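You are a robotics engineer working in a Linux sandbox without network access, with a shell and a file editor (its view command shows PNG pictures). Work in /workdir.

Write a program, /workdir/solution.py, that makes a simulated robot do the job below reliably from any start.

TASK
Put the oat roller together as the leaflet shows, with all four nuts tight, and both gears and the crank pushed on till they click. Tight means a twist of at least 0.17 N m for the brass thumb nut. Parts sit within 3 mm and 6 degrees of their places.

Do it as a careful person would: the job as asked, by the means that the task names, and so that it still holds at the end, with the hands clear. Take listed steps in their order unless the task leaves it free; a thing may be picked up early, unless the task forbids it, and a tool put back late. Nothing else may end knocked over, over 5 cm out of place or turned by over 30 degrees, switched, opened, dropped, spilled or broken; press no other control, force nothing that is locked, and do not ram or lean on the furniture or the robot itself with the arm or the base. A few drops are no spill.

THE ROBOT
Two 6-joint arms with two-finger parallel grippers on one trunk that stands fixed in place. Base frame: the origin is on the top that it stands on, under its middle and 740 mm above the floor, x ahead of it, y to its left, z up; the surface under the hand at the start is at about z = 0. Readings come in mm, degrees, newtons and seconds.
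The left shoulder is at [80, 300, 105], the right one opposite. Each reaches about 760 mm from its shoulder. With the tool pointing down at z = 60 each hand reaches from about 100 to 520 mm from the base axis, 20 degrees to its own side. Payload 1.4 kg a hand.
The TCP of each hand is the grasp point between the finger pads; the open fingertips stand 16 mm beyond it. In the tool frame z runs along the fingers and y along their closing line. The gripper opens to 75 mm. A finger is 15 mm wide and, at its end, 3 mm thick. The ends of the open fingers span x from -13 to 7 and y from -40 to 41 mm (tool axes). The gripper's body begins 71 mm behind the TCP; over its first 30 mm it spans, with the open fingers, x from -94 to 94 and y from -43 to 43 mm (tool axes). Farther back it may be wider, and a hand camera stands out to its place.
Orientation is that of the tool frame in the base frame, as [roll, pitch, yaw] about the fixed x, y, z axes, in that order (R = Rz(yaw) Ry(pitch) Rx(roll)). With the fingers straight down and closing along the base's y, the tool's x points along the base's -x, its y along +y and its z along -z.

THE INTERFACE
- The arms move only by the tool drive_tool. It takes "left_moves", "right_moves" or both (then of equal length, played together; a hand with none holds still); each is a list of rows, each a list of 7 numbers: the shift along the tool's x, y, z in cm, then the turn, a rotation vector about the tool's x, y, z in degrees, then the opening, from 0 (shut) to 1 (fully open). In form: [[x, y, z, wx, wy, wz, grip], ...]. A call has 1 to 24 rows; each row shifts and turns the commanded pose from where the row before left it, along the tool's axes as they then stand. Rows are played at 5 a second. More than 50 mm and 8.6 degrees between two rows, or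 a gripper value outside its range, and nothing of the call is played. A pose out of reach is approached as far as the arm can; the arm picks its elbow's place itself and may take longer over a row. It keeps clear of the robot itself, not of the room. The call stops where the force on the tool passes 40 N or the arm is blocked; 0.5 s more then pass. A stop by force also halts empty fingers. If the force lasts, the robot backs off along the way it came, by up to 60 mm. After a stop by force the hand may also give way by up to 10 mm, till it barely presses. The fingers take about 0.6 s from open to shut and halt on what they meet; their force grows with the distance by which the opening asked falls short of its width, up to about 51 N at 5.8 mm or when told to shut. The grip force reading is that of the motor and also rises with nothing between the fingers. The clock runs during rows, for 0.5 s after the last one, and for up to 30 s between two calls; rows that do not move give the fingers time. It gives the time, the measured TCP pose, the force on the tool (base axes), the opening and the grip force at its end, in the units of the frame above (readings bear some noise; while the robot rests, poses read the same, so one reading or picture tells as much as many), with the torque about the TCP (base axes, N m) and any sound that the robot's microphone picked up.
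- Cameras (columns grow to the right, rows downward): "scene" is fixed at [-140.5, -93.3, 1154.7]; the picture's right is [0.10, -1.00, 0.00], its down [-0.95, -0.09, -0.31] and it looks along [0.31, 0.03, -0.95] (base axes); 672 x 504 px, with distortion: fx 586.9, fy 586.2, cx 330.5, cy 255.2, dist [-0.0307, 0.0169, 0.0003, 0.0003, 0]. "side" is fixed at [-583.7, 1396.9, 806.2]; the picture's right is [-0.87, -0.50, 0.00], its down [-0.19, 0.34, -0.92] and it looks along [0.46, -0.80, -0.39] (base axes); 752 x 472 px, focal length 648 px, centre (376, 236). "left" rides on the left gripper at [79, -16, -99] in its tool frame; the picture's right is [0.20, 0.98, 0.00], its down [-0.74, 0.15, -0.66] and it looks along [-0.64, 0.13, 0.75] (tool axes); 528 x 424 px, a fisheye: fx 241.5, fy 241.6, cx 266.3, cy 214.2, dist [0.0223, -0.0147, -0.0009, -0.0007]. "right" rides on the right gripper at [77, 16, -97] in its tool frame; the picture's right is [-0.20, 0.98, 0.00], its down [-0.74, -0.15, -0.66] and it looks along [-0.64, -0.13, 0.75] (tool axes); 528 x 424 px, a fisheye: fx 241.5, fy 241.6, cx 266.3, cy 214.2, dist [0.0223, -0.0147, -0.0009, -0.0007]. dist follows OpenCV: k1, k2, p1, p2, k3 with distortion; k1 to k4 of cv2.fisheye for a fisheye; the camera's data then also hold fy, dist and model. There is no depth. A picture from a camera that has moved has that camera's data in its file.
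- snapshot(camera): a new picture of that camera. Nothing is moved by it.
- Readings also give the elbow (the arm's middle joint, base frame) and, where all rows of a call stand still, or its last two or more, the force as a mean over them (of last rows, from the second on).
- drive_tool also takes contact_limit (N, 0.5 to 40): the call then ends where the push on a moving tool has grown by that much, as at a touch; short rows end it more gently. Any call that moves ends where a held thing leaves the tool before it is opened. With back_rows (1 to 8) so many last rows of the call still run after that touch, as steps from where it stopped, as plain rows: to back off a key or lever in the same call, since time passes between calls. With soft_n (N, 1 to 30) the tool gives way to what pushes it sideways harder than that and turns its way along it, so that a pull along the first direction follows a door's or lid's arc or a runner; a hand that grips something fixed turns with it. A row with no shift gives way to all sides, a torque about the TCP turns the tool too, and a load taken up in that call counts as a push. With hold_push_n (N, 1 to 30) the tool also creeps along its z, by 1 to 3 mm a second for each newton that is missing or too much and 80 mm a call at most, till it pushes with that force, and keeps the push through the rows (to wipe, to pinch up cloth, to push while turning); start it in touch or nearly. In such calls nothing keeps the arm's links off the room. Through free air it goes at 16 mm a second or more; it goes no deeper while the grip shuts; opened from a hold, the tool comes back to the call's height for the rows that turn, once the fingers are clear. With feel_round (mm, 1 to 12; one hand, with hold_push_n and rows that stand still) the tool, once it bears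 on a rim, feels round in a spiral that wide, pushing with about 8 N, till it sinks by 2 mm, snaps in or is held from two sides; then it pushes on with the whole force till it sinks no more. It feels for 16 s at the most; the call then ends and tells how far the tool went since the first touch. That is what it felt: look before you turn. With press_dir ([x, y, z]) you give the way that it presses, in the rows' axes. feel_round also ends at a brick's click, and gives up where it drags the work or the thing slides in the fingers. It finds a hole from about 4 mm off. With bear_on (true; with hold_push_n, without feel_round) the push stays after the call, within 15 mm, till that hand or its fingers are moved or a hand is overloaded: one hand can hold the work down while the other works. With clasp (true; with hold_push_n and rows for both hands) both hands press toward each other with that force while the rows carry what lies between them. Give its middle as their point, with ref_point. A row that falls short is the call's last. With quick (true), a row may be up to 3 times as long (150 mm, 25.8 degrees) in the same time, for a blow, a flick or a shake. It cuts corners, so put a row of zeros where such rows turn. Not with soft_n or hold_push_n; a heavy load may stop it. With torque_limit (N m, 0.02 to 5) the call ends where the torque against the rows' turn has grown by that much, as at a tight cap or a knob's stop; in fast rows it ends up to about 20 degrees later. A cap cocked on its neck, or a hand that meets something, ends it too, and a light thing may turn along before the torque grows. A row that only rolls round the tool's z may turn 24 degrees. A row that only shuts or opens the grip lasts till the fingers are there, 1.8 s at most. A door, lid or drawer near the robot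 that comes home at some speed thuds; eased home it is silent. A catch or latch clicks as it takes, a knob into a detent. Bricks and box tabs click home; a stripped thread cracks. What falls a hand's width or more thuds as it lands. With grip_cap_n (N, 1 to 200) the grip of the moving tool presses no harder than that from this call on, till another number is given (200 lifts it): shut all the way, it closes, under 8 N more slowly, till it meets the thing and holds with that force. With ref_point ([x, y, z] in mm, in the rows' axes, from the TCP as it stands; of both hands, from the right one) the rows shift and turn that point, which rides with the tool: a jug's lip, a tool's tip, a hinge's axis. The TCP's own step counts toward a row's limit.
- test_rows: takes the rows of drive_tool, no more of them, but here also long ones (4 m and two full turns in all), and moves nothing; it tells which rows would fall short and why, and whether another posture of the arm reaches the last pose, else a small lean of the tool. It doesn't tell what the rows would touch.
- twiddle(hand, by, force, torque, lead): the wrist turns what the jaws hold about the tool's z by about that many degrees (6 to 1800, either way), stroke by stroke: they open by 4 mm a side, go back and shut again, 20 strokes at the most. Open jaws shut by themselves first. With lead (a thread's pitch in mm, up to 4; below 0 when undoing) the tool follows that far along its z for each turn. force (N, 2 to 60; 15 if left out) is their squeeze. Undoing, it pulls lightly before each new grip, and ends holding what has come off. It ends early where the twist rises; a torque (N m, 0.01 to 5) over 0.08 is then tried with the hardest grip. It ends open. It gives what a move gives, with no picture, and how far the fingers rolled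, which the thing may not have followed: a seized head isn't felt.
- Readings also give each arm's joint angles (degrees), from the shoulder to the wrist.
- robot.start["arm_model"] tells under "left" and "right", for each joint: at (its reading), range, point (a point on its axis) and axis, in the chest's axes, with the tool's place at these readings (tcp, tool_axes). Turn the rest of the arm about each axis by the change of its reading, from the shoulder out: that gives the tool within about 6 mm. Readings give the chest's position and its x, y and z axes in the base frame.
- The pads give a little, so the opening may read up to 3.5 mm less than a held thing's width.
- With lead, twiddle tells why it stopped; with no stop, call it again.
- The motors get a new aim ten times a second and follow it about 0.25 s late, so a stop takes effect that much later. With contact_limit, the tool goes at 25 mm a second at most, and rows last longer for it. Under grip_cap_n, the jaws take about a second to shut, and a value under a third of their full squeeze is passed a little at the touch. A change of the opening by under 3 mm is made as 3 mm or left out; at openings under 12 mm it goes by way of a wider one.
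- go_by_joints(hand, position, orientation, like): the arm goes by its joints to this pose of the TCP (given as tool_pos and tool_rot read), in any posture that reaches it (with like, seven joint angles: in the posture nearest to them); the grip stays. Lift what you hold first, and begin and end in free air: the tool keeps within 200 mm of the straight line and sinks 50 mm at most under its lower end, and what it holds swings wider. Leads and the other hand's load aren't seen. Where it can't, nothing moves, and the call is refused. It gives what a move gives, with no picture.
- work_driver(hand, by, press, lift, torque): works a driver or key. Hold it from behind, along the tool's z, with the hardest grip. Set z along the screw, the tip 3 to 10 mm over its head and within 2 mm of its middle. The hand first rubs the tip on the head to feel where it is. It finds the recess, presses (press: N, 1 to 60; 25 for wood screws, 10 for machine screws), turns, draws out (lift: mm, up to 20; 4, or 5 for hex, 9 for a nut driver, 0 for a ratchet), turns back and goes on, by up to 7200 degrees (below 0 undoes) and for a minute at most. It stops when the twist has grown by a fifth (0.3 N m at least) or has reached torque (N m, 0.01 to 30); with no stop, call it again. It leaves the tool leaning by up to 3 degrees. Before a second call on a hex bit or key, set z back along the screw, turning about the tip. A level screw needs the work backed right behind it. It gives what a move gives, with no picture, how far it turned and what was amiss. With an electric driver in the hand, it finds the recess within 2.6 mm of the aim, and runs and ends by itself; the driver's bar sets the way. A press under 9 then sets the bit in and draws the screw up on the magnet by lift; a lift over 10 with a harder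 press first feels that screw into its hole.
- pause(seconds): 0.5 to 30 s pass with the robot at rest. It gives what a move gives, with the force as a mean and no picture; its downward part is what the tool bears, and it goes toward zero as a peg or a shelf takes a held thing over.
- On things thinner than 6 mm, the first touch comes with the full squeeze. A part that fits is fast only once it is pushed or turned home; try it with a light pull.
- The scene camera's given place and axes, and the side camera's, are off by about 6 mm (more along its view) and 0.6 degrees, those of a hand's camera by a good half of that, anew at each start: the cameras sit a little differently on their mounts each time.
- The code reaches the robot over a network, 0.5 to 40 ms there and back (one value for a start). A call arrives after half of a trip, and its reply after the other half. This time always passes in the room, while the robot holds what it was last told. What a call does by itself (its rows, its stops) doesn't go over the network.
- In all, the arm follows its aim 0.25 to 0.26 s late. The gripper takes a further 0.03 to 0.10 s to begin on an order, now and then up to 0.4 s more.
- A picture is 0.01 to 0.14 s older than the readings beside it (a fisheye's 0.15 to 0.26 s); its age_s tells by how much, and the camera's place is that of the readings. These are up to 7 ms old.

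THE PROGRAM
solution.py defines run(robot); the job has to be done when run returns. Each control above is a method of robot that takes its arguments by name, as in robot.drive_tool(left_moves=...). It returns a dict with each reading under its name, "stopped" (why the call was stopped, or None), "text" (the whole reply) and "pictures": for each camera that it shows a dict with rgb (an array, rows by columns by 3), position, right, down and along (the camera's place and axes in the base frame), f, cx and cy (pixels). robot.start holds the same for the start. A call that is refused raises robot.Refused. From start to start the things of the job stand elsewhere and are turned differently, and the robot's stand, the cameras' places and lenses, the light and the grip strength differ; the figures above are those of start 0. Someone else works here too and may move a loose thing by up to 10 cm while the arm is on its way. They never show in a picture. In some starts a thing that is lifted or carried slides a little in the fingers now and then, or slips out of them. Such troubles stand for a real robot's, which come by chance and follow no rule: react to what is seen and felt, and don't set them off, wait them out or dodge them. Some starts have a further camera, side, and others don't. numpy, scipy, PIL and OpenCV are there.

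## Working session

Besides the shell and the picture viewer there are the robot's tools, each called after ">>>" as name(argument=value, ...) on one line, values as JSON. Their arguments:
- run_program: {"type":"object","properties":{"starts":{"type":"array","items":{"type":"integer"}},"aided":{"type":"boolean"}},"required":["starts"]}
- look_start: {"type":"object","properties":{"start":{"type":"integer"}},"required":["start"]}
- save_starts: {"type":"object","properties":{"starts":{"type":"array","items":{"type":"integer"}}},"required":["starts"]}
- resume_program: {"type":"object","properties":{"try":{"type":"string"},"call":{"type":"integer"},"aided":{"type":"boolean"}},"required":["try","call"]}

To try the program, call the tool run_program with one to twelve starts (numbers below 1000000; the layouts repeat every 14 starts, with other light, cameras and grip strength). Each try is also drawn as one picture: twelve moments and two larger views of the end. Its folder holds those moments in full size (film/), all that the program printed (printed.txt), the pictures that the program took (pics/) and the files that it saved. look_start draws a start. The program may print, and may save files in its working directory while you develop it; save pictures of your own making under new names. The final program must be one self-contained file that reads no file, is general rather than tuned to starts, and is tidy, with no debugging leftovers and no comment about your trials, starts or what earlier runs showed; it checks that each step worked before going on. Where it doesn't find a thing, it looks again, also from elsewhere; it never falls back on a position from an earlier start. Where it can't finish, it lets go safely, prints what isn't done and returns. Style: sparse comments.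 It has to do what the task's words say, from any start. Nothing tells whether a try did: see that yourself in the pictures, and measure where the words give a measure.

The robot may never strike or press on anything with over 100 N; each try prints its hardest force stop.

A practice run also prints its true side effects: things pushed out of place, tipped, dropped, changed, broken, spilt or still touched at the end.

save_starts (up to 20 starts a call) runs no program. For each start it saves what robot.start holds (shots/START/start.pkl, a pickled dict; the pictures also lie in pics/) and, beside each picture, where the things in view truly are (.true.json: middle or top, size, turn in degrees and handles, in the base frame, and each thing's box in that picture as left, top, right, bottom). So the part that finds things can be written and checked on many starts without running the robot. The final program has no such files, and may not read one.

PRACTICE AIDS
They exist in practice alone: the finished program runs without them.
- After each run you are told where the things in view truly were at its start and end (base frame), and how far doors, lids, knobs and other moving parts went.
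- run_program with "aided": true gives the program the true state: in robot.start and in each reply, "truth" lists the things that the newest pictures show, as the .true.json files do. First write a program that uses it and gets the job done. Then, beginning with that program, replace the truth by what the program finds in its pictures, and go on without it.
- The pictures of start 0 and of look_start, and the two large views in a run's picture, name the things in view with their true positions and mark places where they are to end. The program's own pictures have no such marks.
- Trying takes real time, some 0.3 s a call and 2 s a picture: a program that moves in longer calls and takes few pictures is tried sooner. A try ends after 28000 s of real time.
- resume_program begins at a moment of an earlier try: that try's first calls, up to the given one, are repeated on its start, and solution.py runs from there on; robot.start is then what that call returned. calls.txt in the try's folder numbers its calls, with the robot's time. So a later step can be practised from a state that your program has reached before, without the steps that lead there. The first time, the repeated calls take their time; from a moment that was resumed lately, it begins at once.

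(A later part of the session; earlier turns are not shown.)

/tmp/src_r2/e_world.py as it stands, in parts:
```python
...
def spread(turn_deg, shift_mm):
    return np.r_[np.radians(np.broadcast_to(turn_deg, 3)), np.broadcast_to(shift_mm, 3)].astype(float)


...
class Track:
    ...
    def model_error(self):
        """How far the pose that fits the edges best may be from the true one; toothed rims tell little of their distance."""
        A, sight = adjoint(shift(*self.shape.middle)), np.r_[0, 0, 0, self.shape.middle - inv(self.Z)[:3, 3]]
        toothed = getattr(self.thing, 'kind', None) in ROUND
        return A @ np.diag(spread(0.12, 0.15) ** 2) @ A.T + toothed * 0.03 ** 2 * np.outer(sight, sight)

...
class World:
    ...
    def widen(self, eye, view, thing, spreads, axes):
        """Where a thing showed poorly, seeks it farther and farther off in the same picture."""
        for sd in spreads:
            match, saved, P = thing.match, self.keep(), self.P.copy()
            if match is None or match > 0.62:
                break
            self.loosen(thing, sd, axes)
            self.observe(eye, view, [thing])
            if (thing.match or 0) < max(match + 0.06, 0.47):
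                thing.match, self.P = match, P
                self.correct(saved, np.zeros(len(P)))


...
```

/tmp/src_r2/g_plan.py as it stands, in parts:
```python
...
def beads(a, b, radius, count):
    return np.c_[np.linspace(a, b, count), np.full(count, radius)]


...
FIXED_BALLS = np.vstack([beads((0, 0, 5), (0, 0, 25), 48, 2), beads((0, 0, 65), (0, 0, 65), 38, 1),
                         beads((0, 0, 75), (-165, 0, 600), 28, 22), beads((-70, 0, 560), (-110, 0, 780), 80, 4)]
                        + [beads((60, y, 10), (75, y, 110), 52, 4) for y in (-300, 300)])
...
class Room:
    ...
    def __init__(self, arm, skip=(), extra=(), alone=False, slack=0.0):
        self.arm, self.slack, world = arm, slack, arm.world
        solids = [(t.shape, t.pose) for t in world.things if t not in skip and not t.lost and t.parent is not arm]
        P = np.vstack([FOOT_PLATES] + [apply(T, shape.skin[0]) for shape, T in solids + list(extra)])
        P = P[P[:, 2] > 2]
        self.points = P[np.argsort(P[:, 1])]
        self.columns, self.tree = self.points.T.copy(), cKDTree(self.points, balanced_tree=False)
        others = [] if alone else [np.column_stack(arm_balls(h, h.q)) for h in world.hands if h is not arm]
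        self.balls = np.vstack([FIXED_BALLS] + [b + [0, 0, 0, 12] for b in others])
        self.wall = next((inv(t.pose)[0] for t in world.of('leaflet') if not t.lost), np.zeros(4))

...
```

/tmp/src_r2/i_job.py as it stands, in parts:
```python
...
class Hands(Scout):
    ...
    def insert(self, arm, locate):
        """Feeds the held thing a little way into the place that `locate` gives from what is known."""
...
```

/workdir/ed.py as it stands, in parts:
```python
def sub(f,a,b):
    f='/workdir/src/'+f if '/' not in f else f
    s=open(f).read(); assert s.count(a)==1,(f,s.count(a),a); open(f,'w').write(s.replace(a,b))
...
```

```bash
cd /workdir; cat src/i_a_scout.py src/h_find.py
```

```text
# ---------------------------------------------------------------- keeping track of things

LOOKOUTS = (((-15, 75, 82, 60, 110), (5, 60, -50)), ((15, 45, 82, 60, 110), (35, -20)), ((-15, 75, 82, 120, -110), (110, 50, -10)))


def flat_axes(thing):
    return pose(thing.pose[:3, :3].T, thing.shape.middle)


class Scout:
    def __init__(self, robot):
        self.robot, self.world = robot, World()
        self.arms = [Arm(robot, self.world, side) for side in ('left', 'right')]
        self.scene = FixedEye(self.world, robot.start['pictures']['scene'])
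        self.base, self.table, self.tried, self.reserved = self.world.of('base')[0], None, None, []

    def loose(self, *kinds):
        """The parts that still lie about, of some kinds or of all."""
        return [t for t in self.world.of(*(kinds or SEATS)) if t.parent is None and not t.lost]

    def park(self, arm, avoid=None):
        """Puts an arm up out of the way, and clear of the spheres `avoid`."""
        parked, room = np.abs(arm.target[1:] - PARKED).max() < 2, Room(arm)

        def space(yaw):
            C, r = arm_balls(arm, np.r_[yaw, PARKED])
            if room.ball_gaps(np.r_[yaw, PARKED][None]).min() < 15:
                return -np.inf
            return 0 if avoid is None else min((cdist(C, avoid[0]) - r[:, None] - avoid[1])[5:].min(), 70)

        yaw = max([arm.target[0]] * int(parked) + [-15, -40, 10, -65, 35, -90], key=space)
        if not parked or yaw != arm.target[0]:
            arm.travel(np.r_[yaw, PARKED])

    def go(self, arm, q, grip=None):
        for other in self.arms:
            if other is not arm:
                self.park(other, arm_balls(arm, q))
        arm.travel(q, grip)

    def shoot(self, eye):
        if eye is self.scene:
            shot = Shot(self.world, eye, self.robot.snapshot(camera='scene')['pictures']['scene'])
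            self.world.observe(eye, shot.view)
            scene_log(self, shot)  #D
        else:
            shot = Shot(self.world, eye, eye.picture())
            eye.look(shot.view)
        return shot

    def find(self, things, shots, area, least=0.66):
        for thing in things:
            thing.lost = True
        Chart(self.world, [shot for shot in shots if shot.eye.settled], area).find(things, least)
        log('find', *['%s %s' % (t.kind, '--' if t.lost else '%s %d %.2f' % (np.round(t.pose[:2, 3]), yaw_of(t.pose), t.sure)) for t in things])  #D
        return not any(thing.lost for thing in things)

    def survey(self):
        shots = [] if self.scene.settled else [Shot(self.world, self.scene, self.robot.start['pictures']['scene'])]
        for arm in self.arms:
            arm.follow([np.r_[arm.q[0], PARKED[:4], arm.q[5]], np.r_[-45, PARKED]], 42)
        shots.append(self.shoot(self.scene))
        self.scene.settled = True
        self.find(self.world.things, shots, EVERYWHERE, 0.88)
        for thing in self.world.known:
            self.world.tie(thing, self.scene)
        self.search(self.world.things, shots)
        corners = [apply(t.pose, t.shape.hull) for t in self.world.things] + [FOOT_PLATES, [(-48, 0, 0)]]
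        self.table = ConvexHull(np.vstack(corners)[:, :2]).equations
        for thing in self.world.of(*TWO_WAYS):
            if thing.sure < 0.2:
                self.refind(thing, shots)

    def search(self, things, shots):
        """Looks over the whole table, from more and more places, until these things are found."""
        for posture, yaws in LOOKOUTS:
            for arm, yaw in product(self.arms, yaws):
                q = np.r_[yaw, posture]
                if Room(arm, alone=True).ball_gaps(q[None]).min() > 15:
                    self.go(arm, q, 75)
                    shots.append(self.shoot(arm))
            if self.find(things, shots, EVERYWHERE):
                return
        raise Trouble('not found: ' + ', '.join(thing.kind for thing in things if thing.lost))

    def vantage(self, spot, distance, shun=None):
        """Brings a hand's camera to where it sees a spot well, from another side than `shun`; returns the arm."""
        views = (rz(np.arange(0, 360, 30.0))[:, None] @ ry(np.arange(12, 70, 14.0)) @ rx(180)).reshape(-1, 4, 4)
        views = (views[:, None] @ rz(np.arange(0, 360, 45.0))).reshape(-1, 4, 4)
        cost = 4 * (1 + views[:, 2, 2]) + (0 if shun is None else 4 * np.maximum(views[:, :3, 2] @ unit(spot - shun) - 0.6, 0))
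        found = []
        for arm in self.arms:
            G = shift(*spot) @ views @ shift(z=-distance) @ rx(-15) @ inv(arm.mount)
            Q = arm.joints_for(G, False)[0]
            total, i = Room(arm, alone=True).best(G[:, None], cost + np.abs(Q - arm.q).sum(1) / 300 + 9 * (G[:, 2, 3] < 105), 110, 200)
            if i is not None:
                found.append((total, arm, Q[i]))
        if not found:
            raise Trouble('a place cannot be looked at')
        _, arm, q = min(found, key=lambda f: f[0])
        self.go(arm, q, 75)
        return arm

    def refind(self, thing, shots=()):
        """Looks for a thing round its last place, and then everywhere."""
        spot, shun, shots = thing.middle, None, list(shots)
        things = [thing, *self.world.of(*ROLLERS)] if thing.kind == 'cradle' else [thing]
        area = spot[:2] - 240, spot[:2] + 240
        if not shots:
            shots.append(self.shoot(self.scene))
            self.find(things, shots, area, 0.8)
        for _ in range(2):
            arm = self.vantage(spot if thing.lost else thing.middle, 300 if thing.lost else 230, shun)
            shun, thing.lost = arm.camera[:3, 3], True
            shots.append(self.shoot(arm))
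            if self.find(things, shots, area) and thing.sure > 0.15:
                return
        if thing.lost:
            self.search(things, shots)

    def review(self):
        """Finds anew what is lost, or no longer shows where it was."""
        view, gone = self.shoot(self.scene).view, [t for t in self.world.things if t.lost]
        for thing in self.loose() + [self.base]:
            if thing.match is not None:
                gone += [thing] * (thing.match < min(0.3, thing.shown - 0.2))
                thing.shown = thing.match
        for thing in gone:
            log('GONE', thing.kind, thing.lost, thing.match, np.round(thing.middle))  #D
            if any(t.parent is thing for t in self.world.things):
                self.world.widen(self.scene, view, thing, [spread((0, 0, k / 3), (k, k, 0)) for k in (6, 15, 40)], flat_axes(thing))
            else:
                self.refind(thing)

    def sight(self, arm, thing):
        arm.look()
        free = thing.kind not in ROUND
        self.world.widen(arm, arm.view, thing, [spread((0, 0, free * k / 1.5), (k, k, 0)) for k in (4, 11)], flat_axes(thing))
        if (thing.match or 0) < 0.38:
            thing.lost = not any(t.parent is thing for t in self.world.things)
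            raise Trouble('the %s is not where it was' % thing.kind)


# ---------------------------------------------------------------- finding things

# Brightness, red over green and green over blue (logarithms, against the table), and how busy the picture is there.
TONES = np.array([
    [(0.0, 0.0, 0.0, 0.14), (0.08, 0.025, 0.047, 0.11)], [(-1.06, -0.05, -0.1, 0.3), (0.39, 0.11, 0.18, 0.2)],
    [(-0.79, -0.15, 0.14, 0.38), (0.37, 0.14, 0.13, 0.1)], [(-0.73, 0.48, 0.28, 0.36), (0.28, 0.24, 0.27, 0.16)],
    [(-0.25, 0.12, 0.42, 0.44), (0.24, 0.08, 0.42, 0.06)], [(-0.01, -0.07, -0.1, 0.39), (0.2, 0.06, 0.11, 0.07)],
    [(-0.15, -0.05, -0.08, 0.41), (0.23, 0.08, 0.13, 0.07)], [(-0.28, 0.12, 0.23, 0.42), (0.27, 0.08, 0.21, 0.08)]], np.float32)
LEVELS = np.array([0, 12, 21, 38, 58, 79, 130, 200, 263])
CELL = 5
TWO_WAYS = ('base', 'frame', 'cradle', 'box')
EVERYWHERE = ((-300, -1050), (1100, 1050))


class Shot:
    """A picture kept for searching, with the robot masked out."""

    def __init__(self, world, eye, pic):
        self.world, self.eye, self.q, self.view = world, eye, eye.q, View(pic)
        lens, I = self.view.lens, inv(eye.camera)
        rays = lens.rays(np.mgrid[1.5:lens.h:4, 1.5:lens.w:4][::-1].transpose(1, 2, 0))
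        balls = [FIXED_BALLS, np.c_[FOOT_PLATES[::3], np.full(len(FOOT_PLATES[::3]), 10)]]
        balls += [np.column_stack(arm_balls(h, h.q, h is not eye)) + [0, 0, 0, 6 if h.settled else 18] for h in world.hands]
        balls = np.vstack(balls)
        C = apply(I, balls[:, :3])
        far = np.linalg.norm(C, axis=1)
        seen = far > balls[:, 3] + (70 if eye in world.hands else 0)
        limit = np.sqrt(far ** 2 - np.minimum(balls[:, 3], far) ** 2)[seen]
        self.robot = np.array([(row @ C[seen].T > limit).any(-1) for row in rays])
        self.view.free = self.full_size(~self.robot)
        if eye in world.hands:
            M = inv(eye.pose) @ eye.camera
            self.robot |= hand_shape(round(eye.opening)).hides(M[:3, 3], apply(M, 400 * rays.reshape(-1, 3)), 2).reshape(rays.shape[:2])
        self.robot |= rays[..., 2] < 0.47

    def full_size(self, mask):
        return cv2.resize(mask.astype(np.uint8), self.view.rgb.shape[1::-1], interpolation=cv2.INTER_NEAREST)

    def refresh(self):
        """Takes up the latest camera estimate, and masks the things that are known."""
        self.camera = self.eye.camera_at(self.q)
        self.view.free = self.full_size(~self.robot)
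        for thing in self.world.known:
            self.cover(thing)

    def cover(self, thing):
        for corners in thing.shape.corners:
            P = corners if len(corners) > 8 else (corners + np.linspace(0, 0.5, 5)[:, None, None, None] * (corners[:, None] - corners))
            P = apply(inv(self.camera) @ thing.pose, P.reshape(-1, 3))
            P = P[unit(P)[:, 2] > 0.2]
            if len(P):
                cv2.fillConvexPoly(self.view.free, cv2.convexHull(np.round(self.view.lens.project(P)).astype(np.int32)), 0)

    def sharpness(self, P):
        """How much the picture can tell about these points (0 to 1), and their pixels."""
        Pc = apply(inv(self.camera), P)
        uv = self.view.lens.project(Pc)
        fine = np.minimum(1.5 * self.view.lens.fx / np.linalg.norm(Pc, axis=-1), 1) ** 2
        return fine * self.view.inside(Pc, uv), uv

    @cached_property
    def paints(self):
        """How well each pixel agrees with each paint (0 to 1)."""
        corners = np.array([t.middle[:2] for t in self.world.known] + [(-60, 0), (200, 0), (60, 200), (60, -200)])
        table = np.c_[self.world.rng.dirichlet(np.full(len(corners), 0.2), 3000) @ corners, np.zeros(3000)]
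        weight, uv = self.sharpness(table)
        tone = np.log(self.view.soft + 6) @ np.array([[0.5, 1, 0], [0.5, -1, 1], [0, 0, -1]], np.float32)
        if np.count_nonzero(weight) < 30:
            return None
        plain = np.median(lookup(tone, uv[weight > 0]), 0)
        tone -= plain
        busy = cv2.GaussianBlur(np.linalg.norm(self.view.field(0), axis=2), (0, 0), 3)
        light, red, yellow = tone.transpose(2, 0, 1)
        bare = np.float32((busy < 0.25) & (light > -0.75) & (yellow > -0.08 - 0.3 * np.minimum(light, 0)) & (red < 0.1 - 0.12 * light))
        local = cv2.GaussianBlur(bare[..., None] * tone, (0, 0), 16) / (cv2.GaussianBlur(bare, (0, 0), 16)[..., None] + 0.03)
        tone = np.dstack([tone - local, busy])
        odds = np.dstack([np.prod(1 + ((tone - mean) / sd) ** 2 / 5, 2) ** -1.5 / np.sqrt(sd.prod()) for mean, sd in TONES])
        return np.uint8(255 * odds / odds.max(2, keepdims=True))


class Guise:
    """One way in which a kind of thing can lie, with sample points (x, y, level, paint) of how it looks from above."""

    def __init__(self, kind, rest=np.eye(4), stock=()):
        self.shape, self.stock = shape_of(kind, stock), stock
        rest = shift(*-apply(rest, self.shape.middle)[:2]) @ rest
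        self.rest = shift(z=max(-apply(rest, self.shape.hull)[:, 2].min(), 0)) @ rest
        P, paint = self.shape.skin
        top = np.random.default_rng(0).permutation(len(P))[:1500]
        top = top[~self.shape.hides(apply(inv(self.rest), (0, 0, 5000)), P[top], -0.4)]
        P, paint = apply(self.rest, P[top]), paint[top]
        level = np.abs(P[:, 2:] - LEVELS).argmin(1)
        near = np.flatnonzero(np.abs(P[:, 2] - LEVELS[level]) < 8)
        shares = np.sqrt(np.bincount(paint[near]))
        near = np.concatenate([near[paint[near] == k][:int(60 * share / shares.sum())] for k, share in enumerate(shares)])
        self.inner, self.level, self.paint = P[near, :2], level[near], paint[near]
        eye = apply(inv(self.rest), (0, 0, 5000))
        P = self.shape.edges(eye)
        P, D = (x[~self.shape.hides(eye, P)] for x in (apply(self.rest, P), self.shape.along @ self.rest[:3, :3].T))
        level = np.abs(P[:, 2:] - LEVELS).argmin(1)
        near = np.random.default_rng(0).permutation(np.flatnonzero((np.abs(P[:, 2] - LEVELS[level]) < 8) & (np.abs(D[:, 2]) < 0.1)))[:70]
        self.edge, self.edge_level, self.edge_way = P[near, :2], level[near], np.arctan2(D[near, 0], -D[near, 1])
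        flat = apply(self.rest, self.shape.hull)[:, :2]
        sides, ways = ConvexHull(flat).equations, unit(rz(np.arange(-30, 330, 30.0))[:, :2, 0] * np.ptp(flat, axis=0))
        reach = ((11 - sides[:, 2]) / np.maximum(ways @ sides[:, :2].T, 1e-6)).min(1)
        self.outer = (ways * reach[:, None]).reshape(4, 3, 2)
        self.outer_level = level[cKDTree(P[:, :2]).query(self.outer)[1]]
        self.radius = np.linalg.norm(flat, axis=1).max()
        upright = self.rest[2, 2] > 0.99
        span = 1 if kind in ROUND and upright else 180 if upright and kind in ('base', 'bar', 'hopper', 'lid') else 360
        self.yaws = np.linspace(0, span, int(span / np.clip(520 / self.radius, 5, 15)) or 1, endpoint=False)


@lru_cache(None)
def guises(kind):
    if kind == 'cradle':
        return [Guise(kind, stock=stock) for stock in (ROLLERS, ROLLERS[::-1])]
    return [Guise(kind, rx(a)) for a in (90, -90)] if kind == 'crank' else [Guise(kind)]


class Chart:
    """The paints seen at each place and height over a part of the table, pooled over some shots."""

    def __init__(self, world, shots, area):
        self.world = world
        for shot in shots:
            shot.refresh()
        self.shots = [shot for shot in shots if shot.paints is not None]
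        self.x, self.y = (np.arange(lo, hi, CELL, np.float32) for lo, hi in zip(*area))
        self.paints = np.zeros((len(LEVELS), len(PAINTS), len(self.x), len(self.y)), np.float32)
        self.edges = np.zeros((len(LEVELS), len(self.x), len(self.y)), np.complex64)
        for paints, edges, z in zip(self.paints, self.edges, LEVELS):
            P = np.dstack([*np.meshgrid(self.x, self.y, indexing='ij'), np.full(edges.shape, z, np.float32)])
            total = np.full(edges.shape, 0.04, np.float32)
            for shot in self.shots:
                weight, uv = map(np.float32, shot.sharpness(P))
                for k in (0, 4):
                    paints[k:k + 4] += cv2.remap(shot.paints[..., k:k + 4], uv, None, cv2.INTER_LINEAR).transpose(2, 0, 1) * weight
                field = cv2.remap(shot.view.field(1.8), uv, None, cv2.INTER_LINEAR).view(np.complex64)[..., 0]
                across = np.sqrt(field).conj()
                across = sum((across * d).real * k for d, k in zip(np.gradient(uv.view(np.complex64)[..., 0]), (1, 1j)))
                edges += across ** 2 / (np.abs(across) ** 2 + 1e-9) * np.abs(field) * weight
                total += weight
            paints /= 255 * total
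            edges /= total

    def mean(self, maps, points, yaw):
        """For each place, the mean of the maps at the points of a thing that lies there."""
        total = np.zeros((len(self.x), len(self.y)), np.float32)
        for image, (i, j) in zip(maps, np.round(points @ rz(yaw)[:2, :2].T / CELL).astype(int)):
            h, w = max(len(self.x) - abs(i), 0), max(len(self.y) - abs(j), 0)
            total[max(-i, 0):, max(-j, 0):][:h, :w] += image[max(i, 0):, max(j, 0):][:h, :w]
        return total / len(points)

    def fits(self, guise):
        """For each yaw and place: how well the thing's paints show with bare table on all four sides, and its edges as well."""
        @lru_cache(30)
        def across(level, sector):
            return np.ascontiguousarray((self.edges[level] * np.complex64(np.exp(-2j * np.pi * sector / 12))).real)

        P = self.paints
        around = np.maximum(P[:, 0], 0.7 * P[:, -1]) * (1 - 0.7 * P[:, np.bincount(guise.paint).argmax()])
        around += 0.5 * np.maximum(1 - 2 * P.max(1), 0) + 0.05
        around = np.maximum(around, around[0])
        inner = [P[level, paint] for level, paint in zip(guise.level, guise.paint)]
        sides = [([around[level] for level in levels], points) for levels, points in zip(guise.outer_level, guise.outer)]
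        colours, scores = np.zeros((2, len(guise.yaws), len(self.x), len(self.y)), np.uint8)
        for k, yaw in enumerate(guise.yaws):
            colour = self.mean(inner, guise.inner, yaw) * np.prod([self.mean(*side, yaw) for side in sides], 0) ** 0.25
            sectors = np.round((guise.edge_way + np.radians(yaw)) * 12 / np.pi).astype(int) % 12
            edges = self.mean(map(across, guise.edge_level, sectors), guise.edge, yaw) + 0.1
            colours[k], scores[k] = np.clip([200 * colour, 400 * colour * edges], 0, 255)
        return colours, scores

    def candidates(self, guise, count, hints):
        """Likely poses, the hinted ones among them, each with its colour score."""
        x, y = self.x[:, None], self.y
        colours, scores = self.fits(guise)
        if guise.shape is shape_of('leaflet', ()):
            for layer, facing in zip(scores, np.radians(guise.yaws)):
                layer *= x * np.cos(facing) + y * np.sin(facing) > 250
        else:
            scores *= (np.hypot(x - 60, np.abs(y) - 300) < 880) & (x > -250)
        best, found = scores.max(0), []
        for T in hints:
            flat = T @ inv(guise.rest)
            i, j = np.abs(self.x - flat[0, 3]).argmin(), np.abs(self.y - flat[1, 3]).argmin()
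            if flat[2, 2] > 0.99:
                found.append((colours[:, max(i - 1, 0):i + 2, max(j - 1, 0):j + 2].max() / 200, T))
        for thing in self.world.known:
            for x, y, z, r in np.c_[apply(thing.pose, thing.shape.balls[:, :3]), thing.shape.balls[:, 3]]:
                cv2.circle(best, (int((y - self.y[0]) / CELL), int((x - self.x[0]) / CELL)), int(r / CELL), 0, -1)
        for _ in range(count):
            i, j = np.unravel_index(best.argmax(), best.shape)
            if best[i, j] < 20:
                break
            cv2.circle(best, (int(j), int(i)), int(guise.radius / CELL) + 1, 0, -1)
            n = int(guise.radius / CELL / 3)
            i, j = max(i - n, 0), max(j - n, 0)
            near = scores[:, i:i + 2 * n + 1, j:j + 2 * n + 1]
            by_yaw = near.max((1, 2))
            peaks = (by_yaw >= np.roll(by_yaw, 1)) & (by_yaw >= np.roll(by_yaw, -1)) & (by_yaw > 0.75 * by_yaw.max())
            for k in sorted(np.flatnonzero(peaks), key=by_yaw.__getitem__, reverse=True)[:4]:
                a, b = np.unravel_index(near[k].argmax(), near[k].shape)
                found.append((colours[k, i + a, j + b] / 200, shift(self.x[i + a], self.y[j + b]) @ rz(guise.yaws[k]) @ guise.rest))
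        return found

    def tracks(self, shape, T, count):
        """A shape's edges in the shots that show it best, each with a weight."""
        worth = np.array([shot.sharpness(apply(T, shape.point[::8]))[0].mean() for shot in self.shots])
        found = [(Track(self.shots[k].view, shape, inv(self.shots[k].camera) @ T, []), worth[k]) for k in np.argsort(-worth)[:count]]
        return [(track, weight) for track, weight in found if len(track.shown) > 15]

    def edge_fit(self, guise, T):
        """Slides and turns a pose onto the edges seen: (score, pose)."""
        score, free = 0.0, np.eye(6)[:, 2:5] * [0.1 * (len(guise.yaws) > 1), *[2.5 + guise.radius / 16] * 2]
        for scale in (1, 0.4):
            flat, tracks = pose(T[:3, :3].T, guise.shape.middle), self.tracks(guise.shape, T, 4)
            if not tracks:
                return 0.0, T
            parts = [(track.view, *track.slide(90, self.world.rng), weight) for track, weight in tracks]
            score, g = search([(view, uv, angle * weight, J @ adjoint(flat) @ free * scale) for view, uv, angle, J, weight in parts],
                              self.world.rng, 400, 2)
            T = nudge(T @ flat, free * scale @ g) @ inv(flat)
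            if score < 0.15:
                break
        return score, T

    def match(self, shape, T, only=None):
        """The share of a shape's edges (or of `only` some) that the shots show just where they belong."""
        slack = adjoint(shift(*shape.middle)) @ np.diag(spread(0.3, 1.2) ** 2) @ adjoint(shift(*shape.middle)).T
        hits, total = 0.0, 0.03
        for track, weight in self.tracks(shape, T, 6):
            track.measure(track.Z, 3)
            change = np.zeros(6)
            for blur in (1.3, 0.9, 0.7, 0.6):
                H, b = track.normal_equations(change, blur)
                change = np.linalg.solve(H + inv(slack), b)
            share = track.share * (1 if only is None else only[track.shown])
            weight *= min(share.sum() / 12, 1)
            hits, total = hits + weight * np.minimum(track.hit * 1.6, 1) @ share / (share.sum() + 1e-6), total + weight
        return hits / total

    def crowded(self, guise, T):
        P = apply(T, guise.shape.skin[0][::5])
        near = [t for t in self.world.known if np.linalg.norm(t.middle - P.mean(0)) < t.shape.radius + guise.shape.radius]
        return any(np.mean(t.shape.depth(apply(inv(t.pose), P)).min(1) < 0.5) > 0.12 for t in near)

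    def take(self, thing, guise, T):
        self.world.put_on_table(thing, T, 2, 2)
        for kind, at in zip(guise.stock, CRADLE_SEATS):
            self.world.put(self.world.of(kind)[0], T @ shift(0, *at), None, spread((0.01, 0.3, 1.5), (3, 2, 0.3)))
        for shot, member in product(self.shots, [thing, *self.world.of(*guise.stock)]):
            shot.cover(member)

    def lead(self, first, second):
        """By how much one (guise, pose) shows better than another, judged by the edges that they do not share."""
        points = [apply(T, guise.shape.edges(apply(inv(T), T[:3, 3] + (0, 0, 900)))) for guise, T in (first, second)]
        a, b = (self.match(guise.shape, T, cKDTree(others).query(own)[0] > 2.5)
                for (guise, T), own, others in zip((first, second), points, points[::-1]))
        return a - b

    def best_twin(self, kind, guise, T):
        """Of a pose and its look-alikes, the one that shows best, and its lead over the next."""
        about = T @ inv(guise.rest) @ shift(-7 * (kind == 'frame'))
        turned = about @ rz(180) @ inv(about) @ T
        twins = [(guise, T), (guise, turned)]
        if kind != 'base':
            twins[1] = guise, self.edge_fit(guise, turned)[1]
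        leads = self.lead(*twins)
        guise, T = twins[int(leads < 0)]
        if guise.stock:
            guise = max(guises(kind), key=lambda g: self.stock_fit(g, T))
        return guise, T, abs(leads)

    def stock_fit(self, guise, T):
        """How much brighter the fluted roller's place is than the black one's."""
        light = {kind: np.zeros(2) for kind in ROLLERS}
        for shot, (kind, at) in product(self.shots, zip(guise.stock, CRADLE_SEATS)):
            weight, uv = shot.sharpness(apply(T @ shift(0, *at), [(x, 0, 8) for x in range(-20, 21, 4)]))
            light[kind] += weight @ np.log(lookup(shot.view.soft, uv).mean(1) + 6), weight.sum() + 1e-6
        return np.divide(*light['fluted roller']) - np.divide(*light['black roller'])

    def ranked(self, kind, count, hints):
        found = []
        for guise in guises(kind):
            for colour, T in self.candidates(guise, count, hints):
                edges, T = self.edge_fit(guise, T)
                match = self.match(guise.shape, T) if edges > 0.12 else 0
                if match > 0.5:
                    found.append((0.4 * colour + edges + 0.6 * match, guise, T))
                self.tried(kind, colour, edges, match, T)  #D
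        return sorted(found, key=lambda f: -f[0])

    def find(self, things, least):
        """Places those of the lost things that show clearly, large ones first."""
        for kind in COUNT:
            wanted = [t for t in things if t.kind == kind and t.lost and not (kind in ROLLERS and self.world.of('cradle')[0].lost)]
            hints = [t.pose for t in wanted if t.pose[:2, 3].any()]
            for score, guise, T in self.ranked(kind, len(wanted) + 4 + 4 * (kind == 'brass gear'), hints) if wanted else []:
                if wanted and score > least and not self.crowded(guise, T):
                    thing = wanted.pop()
                    if kind in TWO_WAYS:
                        guise, T, thing.sure = self.best_twin(kind, guise, T)
                    self.take(thing, guise, T)
```

```bash
cd /workdir; cat src/d_parts.py src/z_dev.py; cat lg.sh
```

```text
# ---------------------------------------------------------------- the kit
# Kit frame: origin under the middle of the base, x along the rollers toward the gears, y toward the back stop.

PLATE, FRAME_TOP, BAR_TOP, STUD_TOP, SHAFT_Z = 20.0, 102.0, 112.0, 124.0, 96.5
STUD_X, STUD_Y, ROLLER_Y = 39.0, 42.0, 16.0
STUDS = [(a * STUD_X, b * STUD_Y) for a in (-1, 1) for b in (-1, 1)]
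CRADLE_SEATS = ((-30, 25.5), (30, 25.5))


def add_walls(s, lo, hi, wall, paint):
    def ring(x, y, z):
        return [(-x, -y, z), (x, -y, z), (x, y, z), (-x, y, z)]
    loops = [(ring(x, y, z), ring(x - wall, y - wall, z)) for x, y, z in (lo, hi)]
    for k in range(4):
        s.loft(*[[out[k - 1], out[k], inner[k], inner[k - 1]] for out, inner in loops], paint)


def add_roller(s, kind, at=(0, 0)):
    fluted = kind == 'fluted roller'
    s.rod(0, -30, 30, 15.5, 'steel' if fluted else 'dark', at).rod(0, -46, -30, 4.9, 'steel', at)
    s.rod(0, 30, 72 if fluted else 48, 4.9, 'steel', at)
    if not fluted:
        s.rod(0, 48, 58.5, 4, 'steel', at)


@lru_cache(None)
def shape_of(kind, stock=()):
    s = Shape(1.5 if kind in ('nut', 'white gear', 'brass gear') else 2.5)
    if kind == 'base':
        s.box((-85, 85), (-72, 72), (4, 18.8), 'dark').box((-26, 26), (59.5, 66), (18.8, 30), 'dark')
        for at in STUDS:
            s.rod(2, 18.8, STUD_TOP, 2.9, 'steel', at)
    elif kind == 'frame':
        s.box((-7.9, 7.9), (-54, 54), (0, 71.5), 'green').box((7.9, 22), (-54, 54), (0, 6), 'green')
        s.prism(0, -7.9, 7.9, [(-10.5, 71.5), (10.5, 71.5), (10.5, 80), (8.5, 82), (-8.5, 82), (-10.5, 80)], 'green')
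        s.loft(*[[(x, -46, 6), (x, 46, 6), (x, 3, 58), (x, -3, 58)] for x in (7.9, 10.6)], 'green', False)
        for a in (-1, 1):
            s.prism(0, -7.9, 7.9, [(a * 21.5, 71.5), (a * 54, 71.5), (a * 54, 82), (a * 23.5, 82), (a * 21.5, 80)], 'green')
            s.hole(2, 82, 3.9, (0, a * STUD_Y))
    elif kind == 'bar':
        s.box((-8, 8), (-54, 54), (0, 9.8), 'steel').rod(2, 9.8, 21, 2.3, 'steel')
        s.hole(2, 9.8, 3.8, (0, -STUD_Y)).hole(2, 9.8, 3.8, (0, STUD_Y))
    elif kind == 'nut':
        s.rod(2, 4, 15, 11.75, 'brass').hole(2, 15, 3.1)
    elif kind == 'white gear':
        s.rod(2, 0, 12, 17.6, 'white').hole(2, 12, 3.8).hole(2, 0, 3.8)
    elif kind == 'brass gear':
        s.rod(2, 0, 12, 14.2, 'brass').hole(2, 12, 5).hole(2, 0, 5)
    elif kind in ROLLERS:
        add_roller(s, kind)
    elif kind == 'crank':
        s.rod(0, 0, 17, 10.8, 'green').hole(0, 0, 5).box((11.2, 17), (-6.5, 6.5), (-55, 0), 'green')
        s.rod(0, 11.2, 17, 6.5, 'green', (0, -55)).rod(0, 21, 58, 11, 'wood', (0, -55), rims=(False, False))
        s.rod(0, 58, 61, 11, 'wood', (0, -55), 8, rims=(False, True))
    elif kind == 'hopper':
        levels = [(30, 20.6, 0), (30, 20.6, 26), (54, 46, 66), (54, 46, 76)]
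        for lo, hi in zip(levels, levels[1:]):
            add_walls(s, lo, hi, 3, 'white')
        for a in (-1, 1):
            s.box((a * 30, a * 47), (-20, 20), (0, 4.5), 'white').hole(2, 4.5, 3.6, (a * STUD_X, 0))
    elif kind == 'lid':
        s.box((-56, 56), (-48, 48), (6, 10.8), 'red').box((-49, 49), (-41, 41), (0, 6), 'red').rod(2, 15, 33, 12.5, 'red')
    elif kind == 'box':
        add_walls(s, (29, 58.4, 0), (29, 58.4, 40), 4.4, 'wood')
        s.box((-25, 25), (-55, 55), (0, 4), 'wood').rod(1, -77.5, -62.5, 9.4, 'red', (22, 0))
        s.rod(1, -62.5, -58.4, 5.5, 'red', (22, 0))
    elif kind == 'cradle':
        s.box((-50, 50), (-48, 48), (0, 4), 'wood')
        for x in ((-44, -34), (34, 44)):
            s.box(x, (-48, 48), (4, 20.5), 'wood')
            for y in ((-48, -37.4), (-22.6, 22.6), (37.4, 48)):
                s.box(x, y, (20.5, 29.5), 'wood')
        for roller, at in zip(stock, CRADLE_SEATS):
            add_roller(s, roller, at)
    elif kind == 'leaflet':
        s.step = 12
        s.prism(1, -213, 213, [(0, 0), (263, 152), (0, 152)], 'steel')
    return s.done()


ROUND = ('nut', 'white gear', 'brass gear')
ROLLERS = ('fluted roller', 'black roller')
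CLICKING = ('white gear', 'brass gear', 'crank')
COUNT = {'base': 1, 'leaflet': 1, 'lid': 1, 'hopper': 1, 'frame': 2, 'cradle': 1, 'fluted roller': 1, 'black roller': 1,
         'box': 1, 'crank': 1, 'bar': 2, 'white gear': 1, 'brass gear': 1, 'nut': 4}
WEIGHT = {'frame': 4.0, 'bar': 1.3, 'fluted roller': 3.5, 'black roller': 3.5, 'hopper': 0.8, 'lid': 0.8,
          'box': 0.6, 'crank': 0.6}


# ---------------------------------------------------------------- the hand (tool frame)

FINGER = [(15.4, 5.5, -5, 0, 3.1, 3.1), (0, 5.7, -18.4, 0, 5.4, 5), (-30.6, 6.5, -46, 2, 14.5, 4), (-60, 6.1, -80, 3.6, 28, 15)]
FINGER_BULK = [(16, 7, -7, 0, 3.2, 3.2), (0, 7, -21, 0, 5.8, 5.8), (-31, 7.5, -49, 0, 15, 12), (-71, 8, -94, 0, 32, 30)]


def camera_mount(sign):
    R = np.array([[-sign * 0.2029, -0.7385, -0.6430], [0.9792, -sign * 0.1531, -sign * 0.1331], [0, -0.6566, 0.7542]])
    u, _, vt = np.linalg.svd(R)
    return pose(u @ vt, (79.0, sign * 16.4, -99.5))


def add_fingers(s, sections, opening):
    for side in (-1, 1):
        loops = [[(x, side * (opening / 2 + y), z) for x, y in ((front, inner), (front, outer), (back, rear), (back, inner))]
                 for z, front, back, inner, outer, rear in sections]
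        for a, b in zip(loops, loops[1:]):
            s.loft(a, b, 'dark', False)
            s.marks += [s._along(p, q) for p, q in zip(a, b)]
        s.marks += [s._along(loops[0][k], loops[0][k - 1]) for k in range(4)]
    s.lines = s.marks[:1]


@lru_cache(64)
def finger_shape(opening):
    s = Shape(1.5)
    add_fingers(s, FINGER, opening)
    return s.done()


@lru_cache(256)
def hand_shape(opening, sign=None):
    """The room that the hand takes; with sign, that arm's camera is included."""
    s = Shape(12)
    add_fingers(s, FINGER_BULK, opening)
    half = max(45, opening / 2 + 32)
    s.box((-94, 8), (-half, half), (-84, -62), 'dark').box((-88, 0), (-48, 48), (-100, -84), 'dark')
    s.rod(2, -200, -100, 33, 'dark', (-44, 0))
    if sign:
        y = sign * 16.4
        s.box((60, 99), (y - 17, y + 17), (-120, -82), 'dark').box((-20, 70), sorted((-sign * 8, y + sign * 7)), (-124, -96), 'dark')
    return s.done()


import pickle, time, os, traceback
np.set_printoptions(suppress=True, linewidth=250, precision=2, legacy='1.25')
LOG = None
T0 = time.time()


def log(*a):
    global LOG
    LOG = LOG or open('log.txt', 'w')
    print('%d %.0f' % (Counter.n, time.time() - T0), *a, file=LOG, flush=True)


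class Counter:
    n, pics, truth = 0, 0, {}

    def __init__(self, robot):
        self.robot, self.start, self.Refused = robot, robot.start, robot.Refused

    def __getattr__(self, name):
        def call(**kw):
            r = getattr(self.robot, name)(**kw)
            Counter.n += 1
            Counter.last = {**getattr(Counter, 'last', {}), 'truth': None, **r}
            return r
        return call


def note(self, reply):
    odd = [l for l in reply.get('text', '').split('\n') if l and not l.startswith(('left_', 'right_', 'chest', 'clock', 'picture', 'stops so far')) and 'joints allow' not in l]
    if odd and 'pictures' in reply and not reply['pictures']: log('   !', odd)


def drawn(self, tracks, before):
    log('  look', self.side, 'pic%d' % Counter.n, np.round(gap(before, self.camera), 1), ' '.join('%s%.0f' % (getattr(t.thing, 'kind', 'F')[:3], t.quality * 100) for t in tracks))
    os.makedirs('ov', exist_ok=True)
    im = cv2.resize((255 * (self.view.rgb[..., ::-1] / 255) ** 0.7).astype(np.uint8), None, fx=2, fy=2, interpolation=cv2.INTER_CUBIC)
    for t in tracks:
        for p in t.uv: im[int(np.clip(2 * p[1] + 1, 0, 847)), int(np.clip(2 * p[0] + 1, 0, 1055))] = (0, 255, 0) if t.quality > 0.38 else (0, 0, 255)
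    cv2.imwrite('ov/%d.jpg' % Counter.n, im, [1, 92])


Arm.note, Arm.drawn = note, drawn


class Saver(pickle.Pickler):
    def persistent_id(self, o):
        if isinstance(o, Counter): return 'robot'
        if isinstance(o, View): return 'none'
        if isinstance(o, type) and globals().get(o.__name__) is o and o.__module__ == Job.__module__: return 'class ' + o.__name__
        if isinstance(o, Shape): return 'shape ' + next(k for k in list(COUNT) + list(ROLLERS) if shape_of(k) is o)


class Loader(pickle.Unpickler):
    def persistent_load(self, k):
        return self.robot if k == 'robot' else None if k == 'none' else globals()[k[6:]] if k.startswith('class') else shape_of(k[6:])


def checkpoint(job, name):
    log('CHECKPOINT', name, 'call', Counter.n)
    with open('ck_%s.pkl' % name, 'wb') as f: Saver(f).dump((job, Counter.n))


def restore(path, robot):
    l = Loader(open(path, 'rb')); l.robot = robot
    job, Counter.n = l.load()
    return job


import glob, json


def scene_log(job, shot):
    log('  scene', ' '.join('%s%s' % (t.kind[:3], '--' if t.match is None else '%.0f' % (100 * t.match)) for t in job.world.known if t.kind != 'leaflet'))
    r = Counter.last
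    if r.get('truth') and job.table is not None:
        errs = []
        for k, T in true_world(r['truth']):
            if k != 'cradle' and T[2, 3] < 26 and not any(gap(t.pose, T)[0] < 14 for t in job.world.of(k)):
                if np.abs(apply(inv(job.base.pose), T[:3, 3])[:2]).max() > 90: errs.append('%s %s' % (k, np.round(T[:2, 3])))
        if errs: log('  TRUTH differs', errs)


Chart.tried = lambda *a: None


def show_truth(job, *names):
    r = job.robot.snapshot(camera='scene')
    if not r.get('truth'): return
    B = [T for k, T in true_world(r['truth']) if k == 'base']
    if not B: return log('TRUTH no base')
    B = inv(B[0])
    log('TRUTH base', inv(B)[:2, 3], round(yaw_of(inv(B))), *['%s%s%d' % (KIND[t['name']][:3], np.round(apply(B, t['centre']), 1), wrap(t['yaw'] + yaw_of(B))) for t in r['truth'] if KIND.get(t['name']) in names and np.abs(apply(B, t['centre'])[:2]).max() < 130])
# lg.sh RUN FROM TO [all]: compact log between two call numbers
awk -v a=$2 -v b=$3 '$1 ~ /^[0-9]+$/ && $1>=a && $1<=b {$2=""; print}' runs/$1/log.txt | { if [ -z "$4" ]; then grep -vE "  look|  scene|settle|  ! .\"stopped in"; else cat; fi; } | sed -E 's/([0-9]\.[0-9]{2})[0-9]+/\1/g; s/stopped in row [0-9]+ \([a-z]+ hand\)://; s/the force on the tool changed.*/CONTACT/' | cut -c1-${W:-200}
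```

```bash
cd /workdir; grep -l "slipped out" runs/0[12]*/log.txt; for r in 022_start47 025_start69 025_start45; do echo == $r; n=$(grep -m1 "slipped out\|grip on a stud" runs/$r/log.txt | cut -d' ' -f1); [ -n "$n" ] && W=220 sh lg.sh $r $((n-14)) $((n+12)); done; ls runs | tail -30
```

```text
runs/022_start47/log.txt
runs/025_start69/log.txt
== 022_start47
102  MISFIT frame 0.69 [1.6 1.7 0.1 0.1] [ 0.1 -0. -0. 1.1 1.3 1.6]
103  TRUTH base [322. -45.] -84 fra[46.2 -0.8 61. ]0 fra[-47.3 -0.1 61. ]-180
103  STEP OK fit frame clock 211.1
104  FETCH box [] [0.8, 0.9, 1.0]
104  RELAY box [328. 193. 20.] 12 16 [ 19. 122.]
104  PICK box left [328. 203. -0.] tool z [-0. -0. -1.] x [ 0.03 1. -0. ] centre [ 0. -70.5 22. ] cost 0.0 0.74 6
111  closed 18.7 for 18.8 rel [ 0.1 -0.1 -0.1 0.1 0.5 -0.7]
113  in hand [-0.3 -0.3 0.2 0.7 -0.2 -0.6] 0.75 F [-0.24 0.27 -1.78] [-0.04 -0.03 -0.04]
113  CARRY box 0.3 tool z [ 0.01 0. -1. ]
114  ! [' the held thing left the tool; the commanded pose is now the measured one']
114  TROUBLE Trouble('the box slipped out of the fingers')
116  TRUTH differs ['box [ 94. 131.]']
116  GONE box True None [55. 81. -0.]
117  TRUTH differs ['box [ 94. 131.]']
117  find box --
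119  find box [ 92. 133.] 5 0.33
119  FETCH box [1.8, 2.5] [0.8, 0.9, 0.9]
119  PICK box right [ 92. 133. 0.] tool z [-0.06 0.64 -0.77] x [ 0.07 -0.76 -0.64] centre [ 0. -74.5 23. ] cost 1.03 1.81 6
== 025_start69
232  FETCH fluted roller [1.1, 3.5] [0.5, 0.6, 0.6]
232  PICK fluted roller left [ 246. -157. 15.] tool z [ 0.09 -0.49 -0.87] x [-0.16 0.85 -0.5 ] centre [0. 0. 0.] cost 0.3 1.14 6
239  closed 30.1 for 31 rel [ 0.1 0. 0.2 -0. 0.1 -1. ]
241  in hand [ 0. 0. 0.1 -0. -0. -1.1] 0.82 F [-0.42 1.38 -5.14] [-0.03 0. -0.01]
241  CARRY fluted roller 0.3 tool z [ 0.52 -0.03 -0.85]
242  ! ['heard: thud', ' the held thing left the tool; the commanded pose is now the measured one']
242  TROUBLE Trouble('the fluted roller slipped out of the fingers')
244  TRUTH differs ['fluted roller [219. -92.]']
244  GONE fluted roller True None [246. -64. 0.]
245  TRUTH differs ['fluted roller [219. -92.]']
245  find fluted roller --
247  find fluted roller [225. -90.] 103 1.00
247  FETCH fluted roller [1.2, 3.4] [0.5, 0.6, 0.7]
247  PICK fluted roller left [225. -90. 15.] tool z [ 0.06 -0.25 -0.97] x [-0.23 0.94 -0.26] centre [0. 0. 0.] cost 0.07 1.16 6
254  closed 30.2 for 31 rel [ 0. -0. 0. 0.1 -0.2 0.1]
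== 025_start45
021_start33
021_start34
021_start35
021_start36
021_start37
021_start38
021_start39
021_start40
021_start41
022_start42
022_start43
022_start46
022_start47
022_start48
022_start49
022_start50
022_start51
022_start52
022_start53
022_start54
022_start55
023_start63
023_start77
023_start91
024_start2
024_start3
025_start44
025_start45
025_start65
025_start69
```

```bash
cd /workdir; python3 - <<'EOF'
import sys
sys.path.insert(0,'/workdir')
from ed import *
# distance of toothed rims
sub('e_world.py', """        toothed = getattr(self.thing, 'kind', None) in ROUND
        return A @ np.diag(spread(0.12, 0.15) ** 2) @ A.T + toothed * 0.03 ** 2 * np.outer(sight, sight)""",
"""        kind = getattr(self.thing, 'kind', None)
        sight *= 0.2 if kind in GEARS else 0.03 * (kind == 'nut')
        return A @ np.diag(spread(0.12, 0.15) ** 2) @ A.T + np.outer(sight, sight)""")
sub('e_world.py', "match is None or match > 0.62:", "match is None or match > (0.47 if thing.kind in GEARS else 0.62):")
sub('d_parts.py', """ROUND = ('nut', 'white gear', 'brass gear')
ROLLERS = ('fluted roller', 'black roller')
CLICKING = ('white gear', 'brass gear', 'crank')""", """GEARS = ('white gear', 'brass gear')
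ROLLERS = ('fluted roller', 'black roller')
ROUND, CLICKING = ('nut', *GEARS), (*GEARS, 'crank')""")
# the other arm
sub('g_plan.py', """        self.balls = np.vstack([FIXED_BALLS] + [b + [0, 0, 0, 12] for b in others])""",
"""        y = -arm.chain.foot[1]
        self.balls = np.vstack([FIXED_BALLS, beads((70, y, 140), (50, y, 340), 80, 5)] + [b + [0, 0, 0, 24] for b in others])""")
EOF
grep -n "foot" src/a_geom.py; grep -n "would meet" runs/025_start65/log.txt | head -5; n=$(grep -m1 "would meet" runs/025_start65/log.txt | cut -d' ' -f1); W=260 sh lg.sh 025_start65 $((n-3)) $((n+8))
```

```text
191:        self.foot = np.array([60.0, -300.0 * self.sign, 104.8])
195:        F = [shift(*self.foot) @ rz(self.sign * q[0])]
218:        w = T[..., :3, 3] - R @ TCP_FROM_WRIST - self.foot
609:714 2908    ! ['left hand out of reach, approached as far as the arm can: row 17 (row 17: the arm would meet the other arm; short by 5.0 mm and 0.0 degrees)']
611:715 2909    ! ['left hand out of reach, approached as far as the arm can: row 2 (row 2: the arm would meet the other arm; short by 7.0 mm and 0.0 degrees)']
618:722 2931    ! ['left hand out of reach, approached as far as the arm can: row 14 (row 14: the arm would meet the other arm; short by 6.0 mm and 0.0 degrees)']
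620:723 2932    ! ['left hand out of reach, approached as far as the arm can: row 1 (row 1: the arm would meet the other arm; short by 3.0 mm and 0.0 degrees)']
627:730 2954    ! ['left hand out of reach, approached as far as the arm can: row 14 (row 14: the arm would meet the other arm; short by 4.0 mm and 0.0 degrees)']
711  inspect [0.58 0.48 0.51 0.42]
711  MISFIT white gear 0.55 [-0.6 0.5 0.2 0.2] [ 0.1 -0.2 0.1 -0.5 0.1 -0.6]
711  MISFIT white gear 0.55 [-0.6 0.5 0.2 0.2] [ 0.1 -0.2 0.1 -0.5 0.1 -0.6]
711  MISFIT white gear 0.55 [-0.6 0.5 0.2 0.2] [ 0.1 -0.2 0.1 -0.5 0.1 -0.6]
711  POISE left 1.57 [ 0.93 0.21 -0.3 ] [-0.87 -0.49 0. ]
714  ! ['left hand out of reach, approached as far as the arm can: row 17 (row 17: the arm would meet the other arm; short by 5.0 mm and 0.0 degrees)']
714  TROUBLE Trouble('the left arm was stopped on its way: out of reach')
715  ! ['left hand out of reach, approached as far as the arm can: row 2 (row 2: the arm would meet the other arm; short by 7.0 mm and 0.0 degrees)']
719  inspect [0.89 0.86 0.86 0.86]
719  MISFIT white gear 0.85 [0.9 0.5 0.3 0.3] [-0. -0.3 0. 0.5 0.2 0.9]
719  MISFIT white gear 0.85 [0.9 0.5 0.3 0.3] [-0. -0.3 0. 0.5 0.2 0.9]
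719  MISFIT white gear 0.85 [0.9 0.5 0.3 0.3] [-0. -0.3 0. 0.5 0.2 0.9]
719  POISE left 1.68 [ 0.93 0.22 -0.3 ] [-0.87 -0.49 0. ]
722  ! ['left hand out of reach, approached as far as the arm can: row 14 (row 14: the arm would meet the other arm; short by 6.0 mm and 0.0 degrees)']
722  TROUBLE Trouble('the left arm was stopped on its way: out of reach')
```

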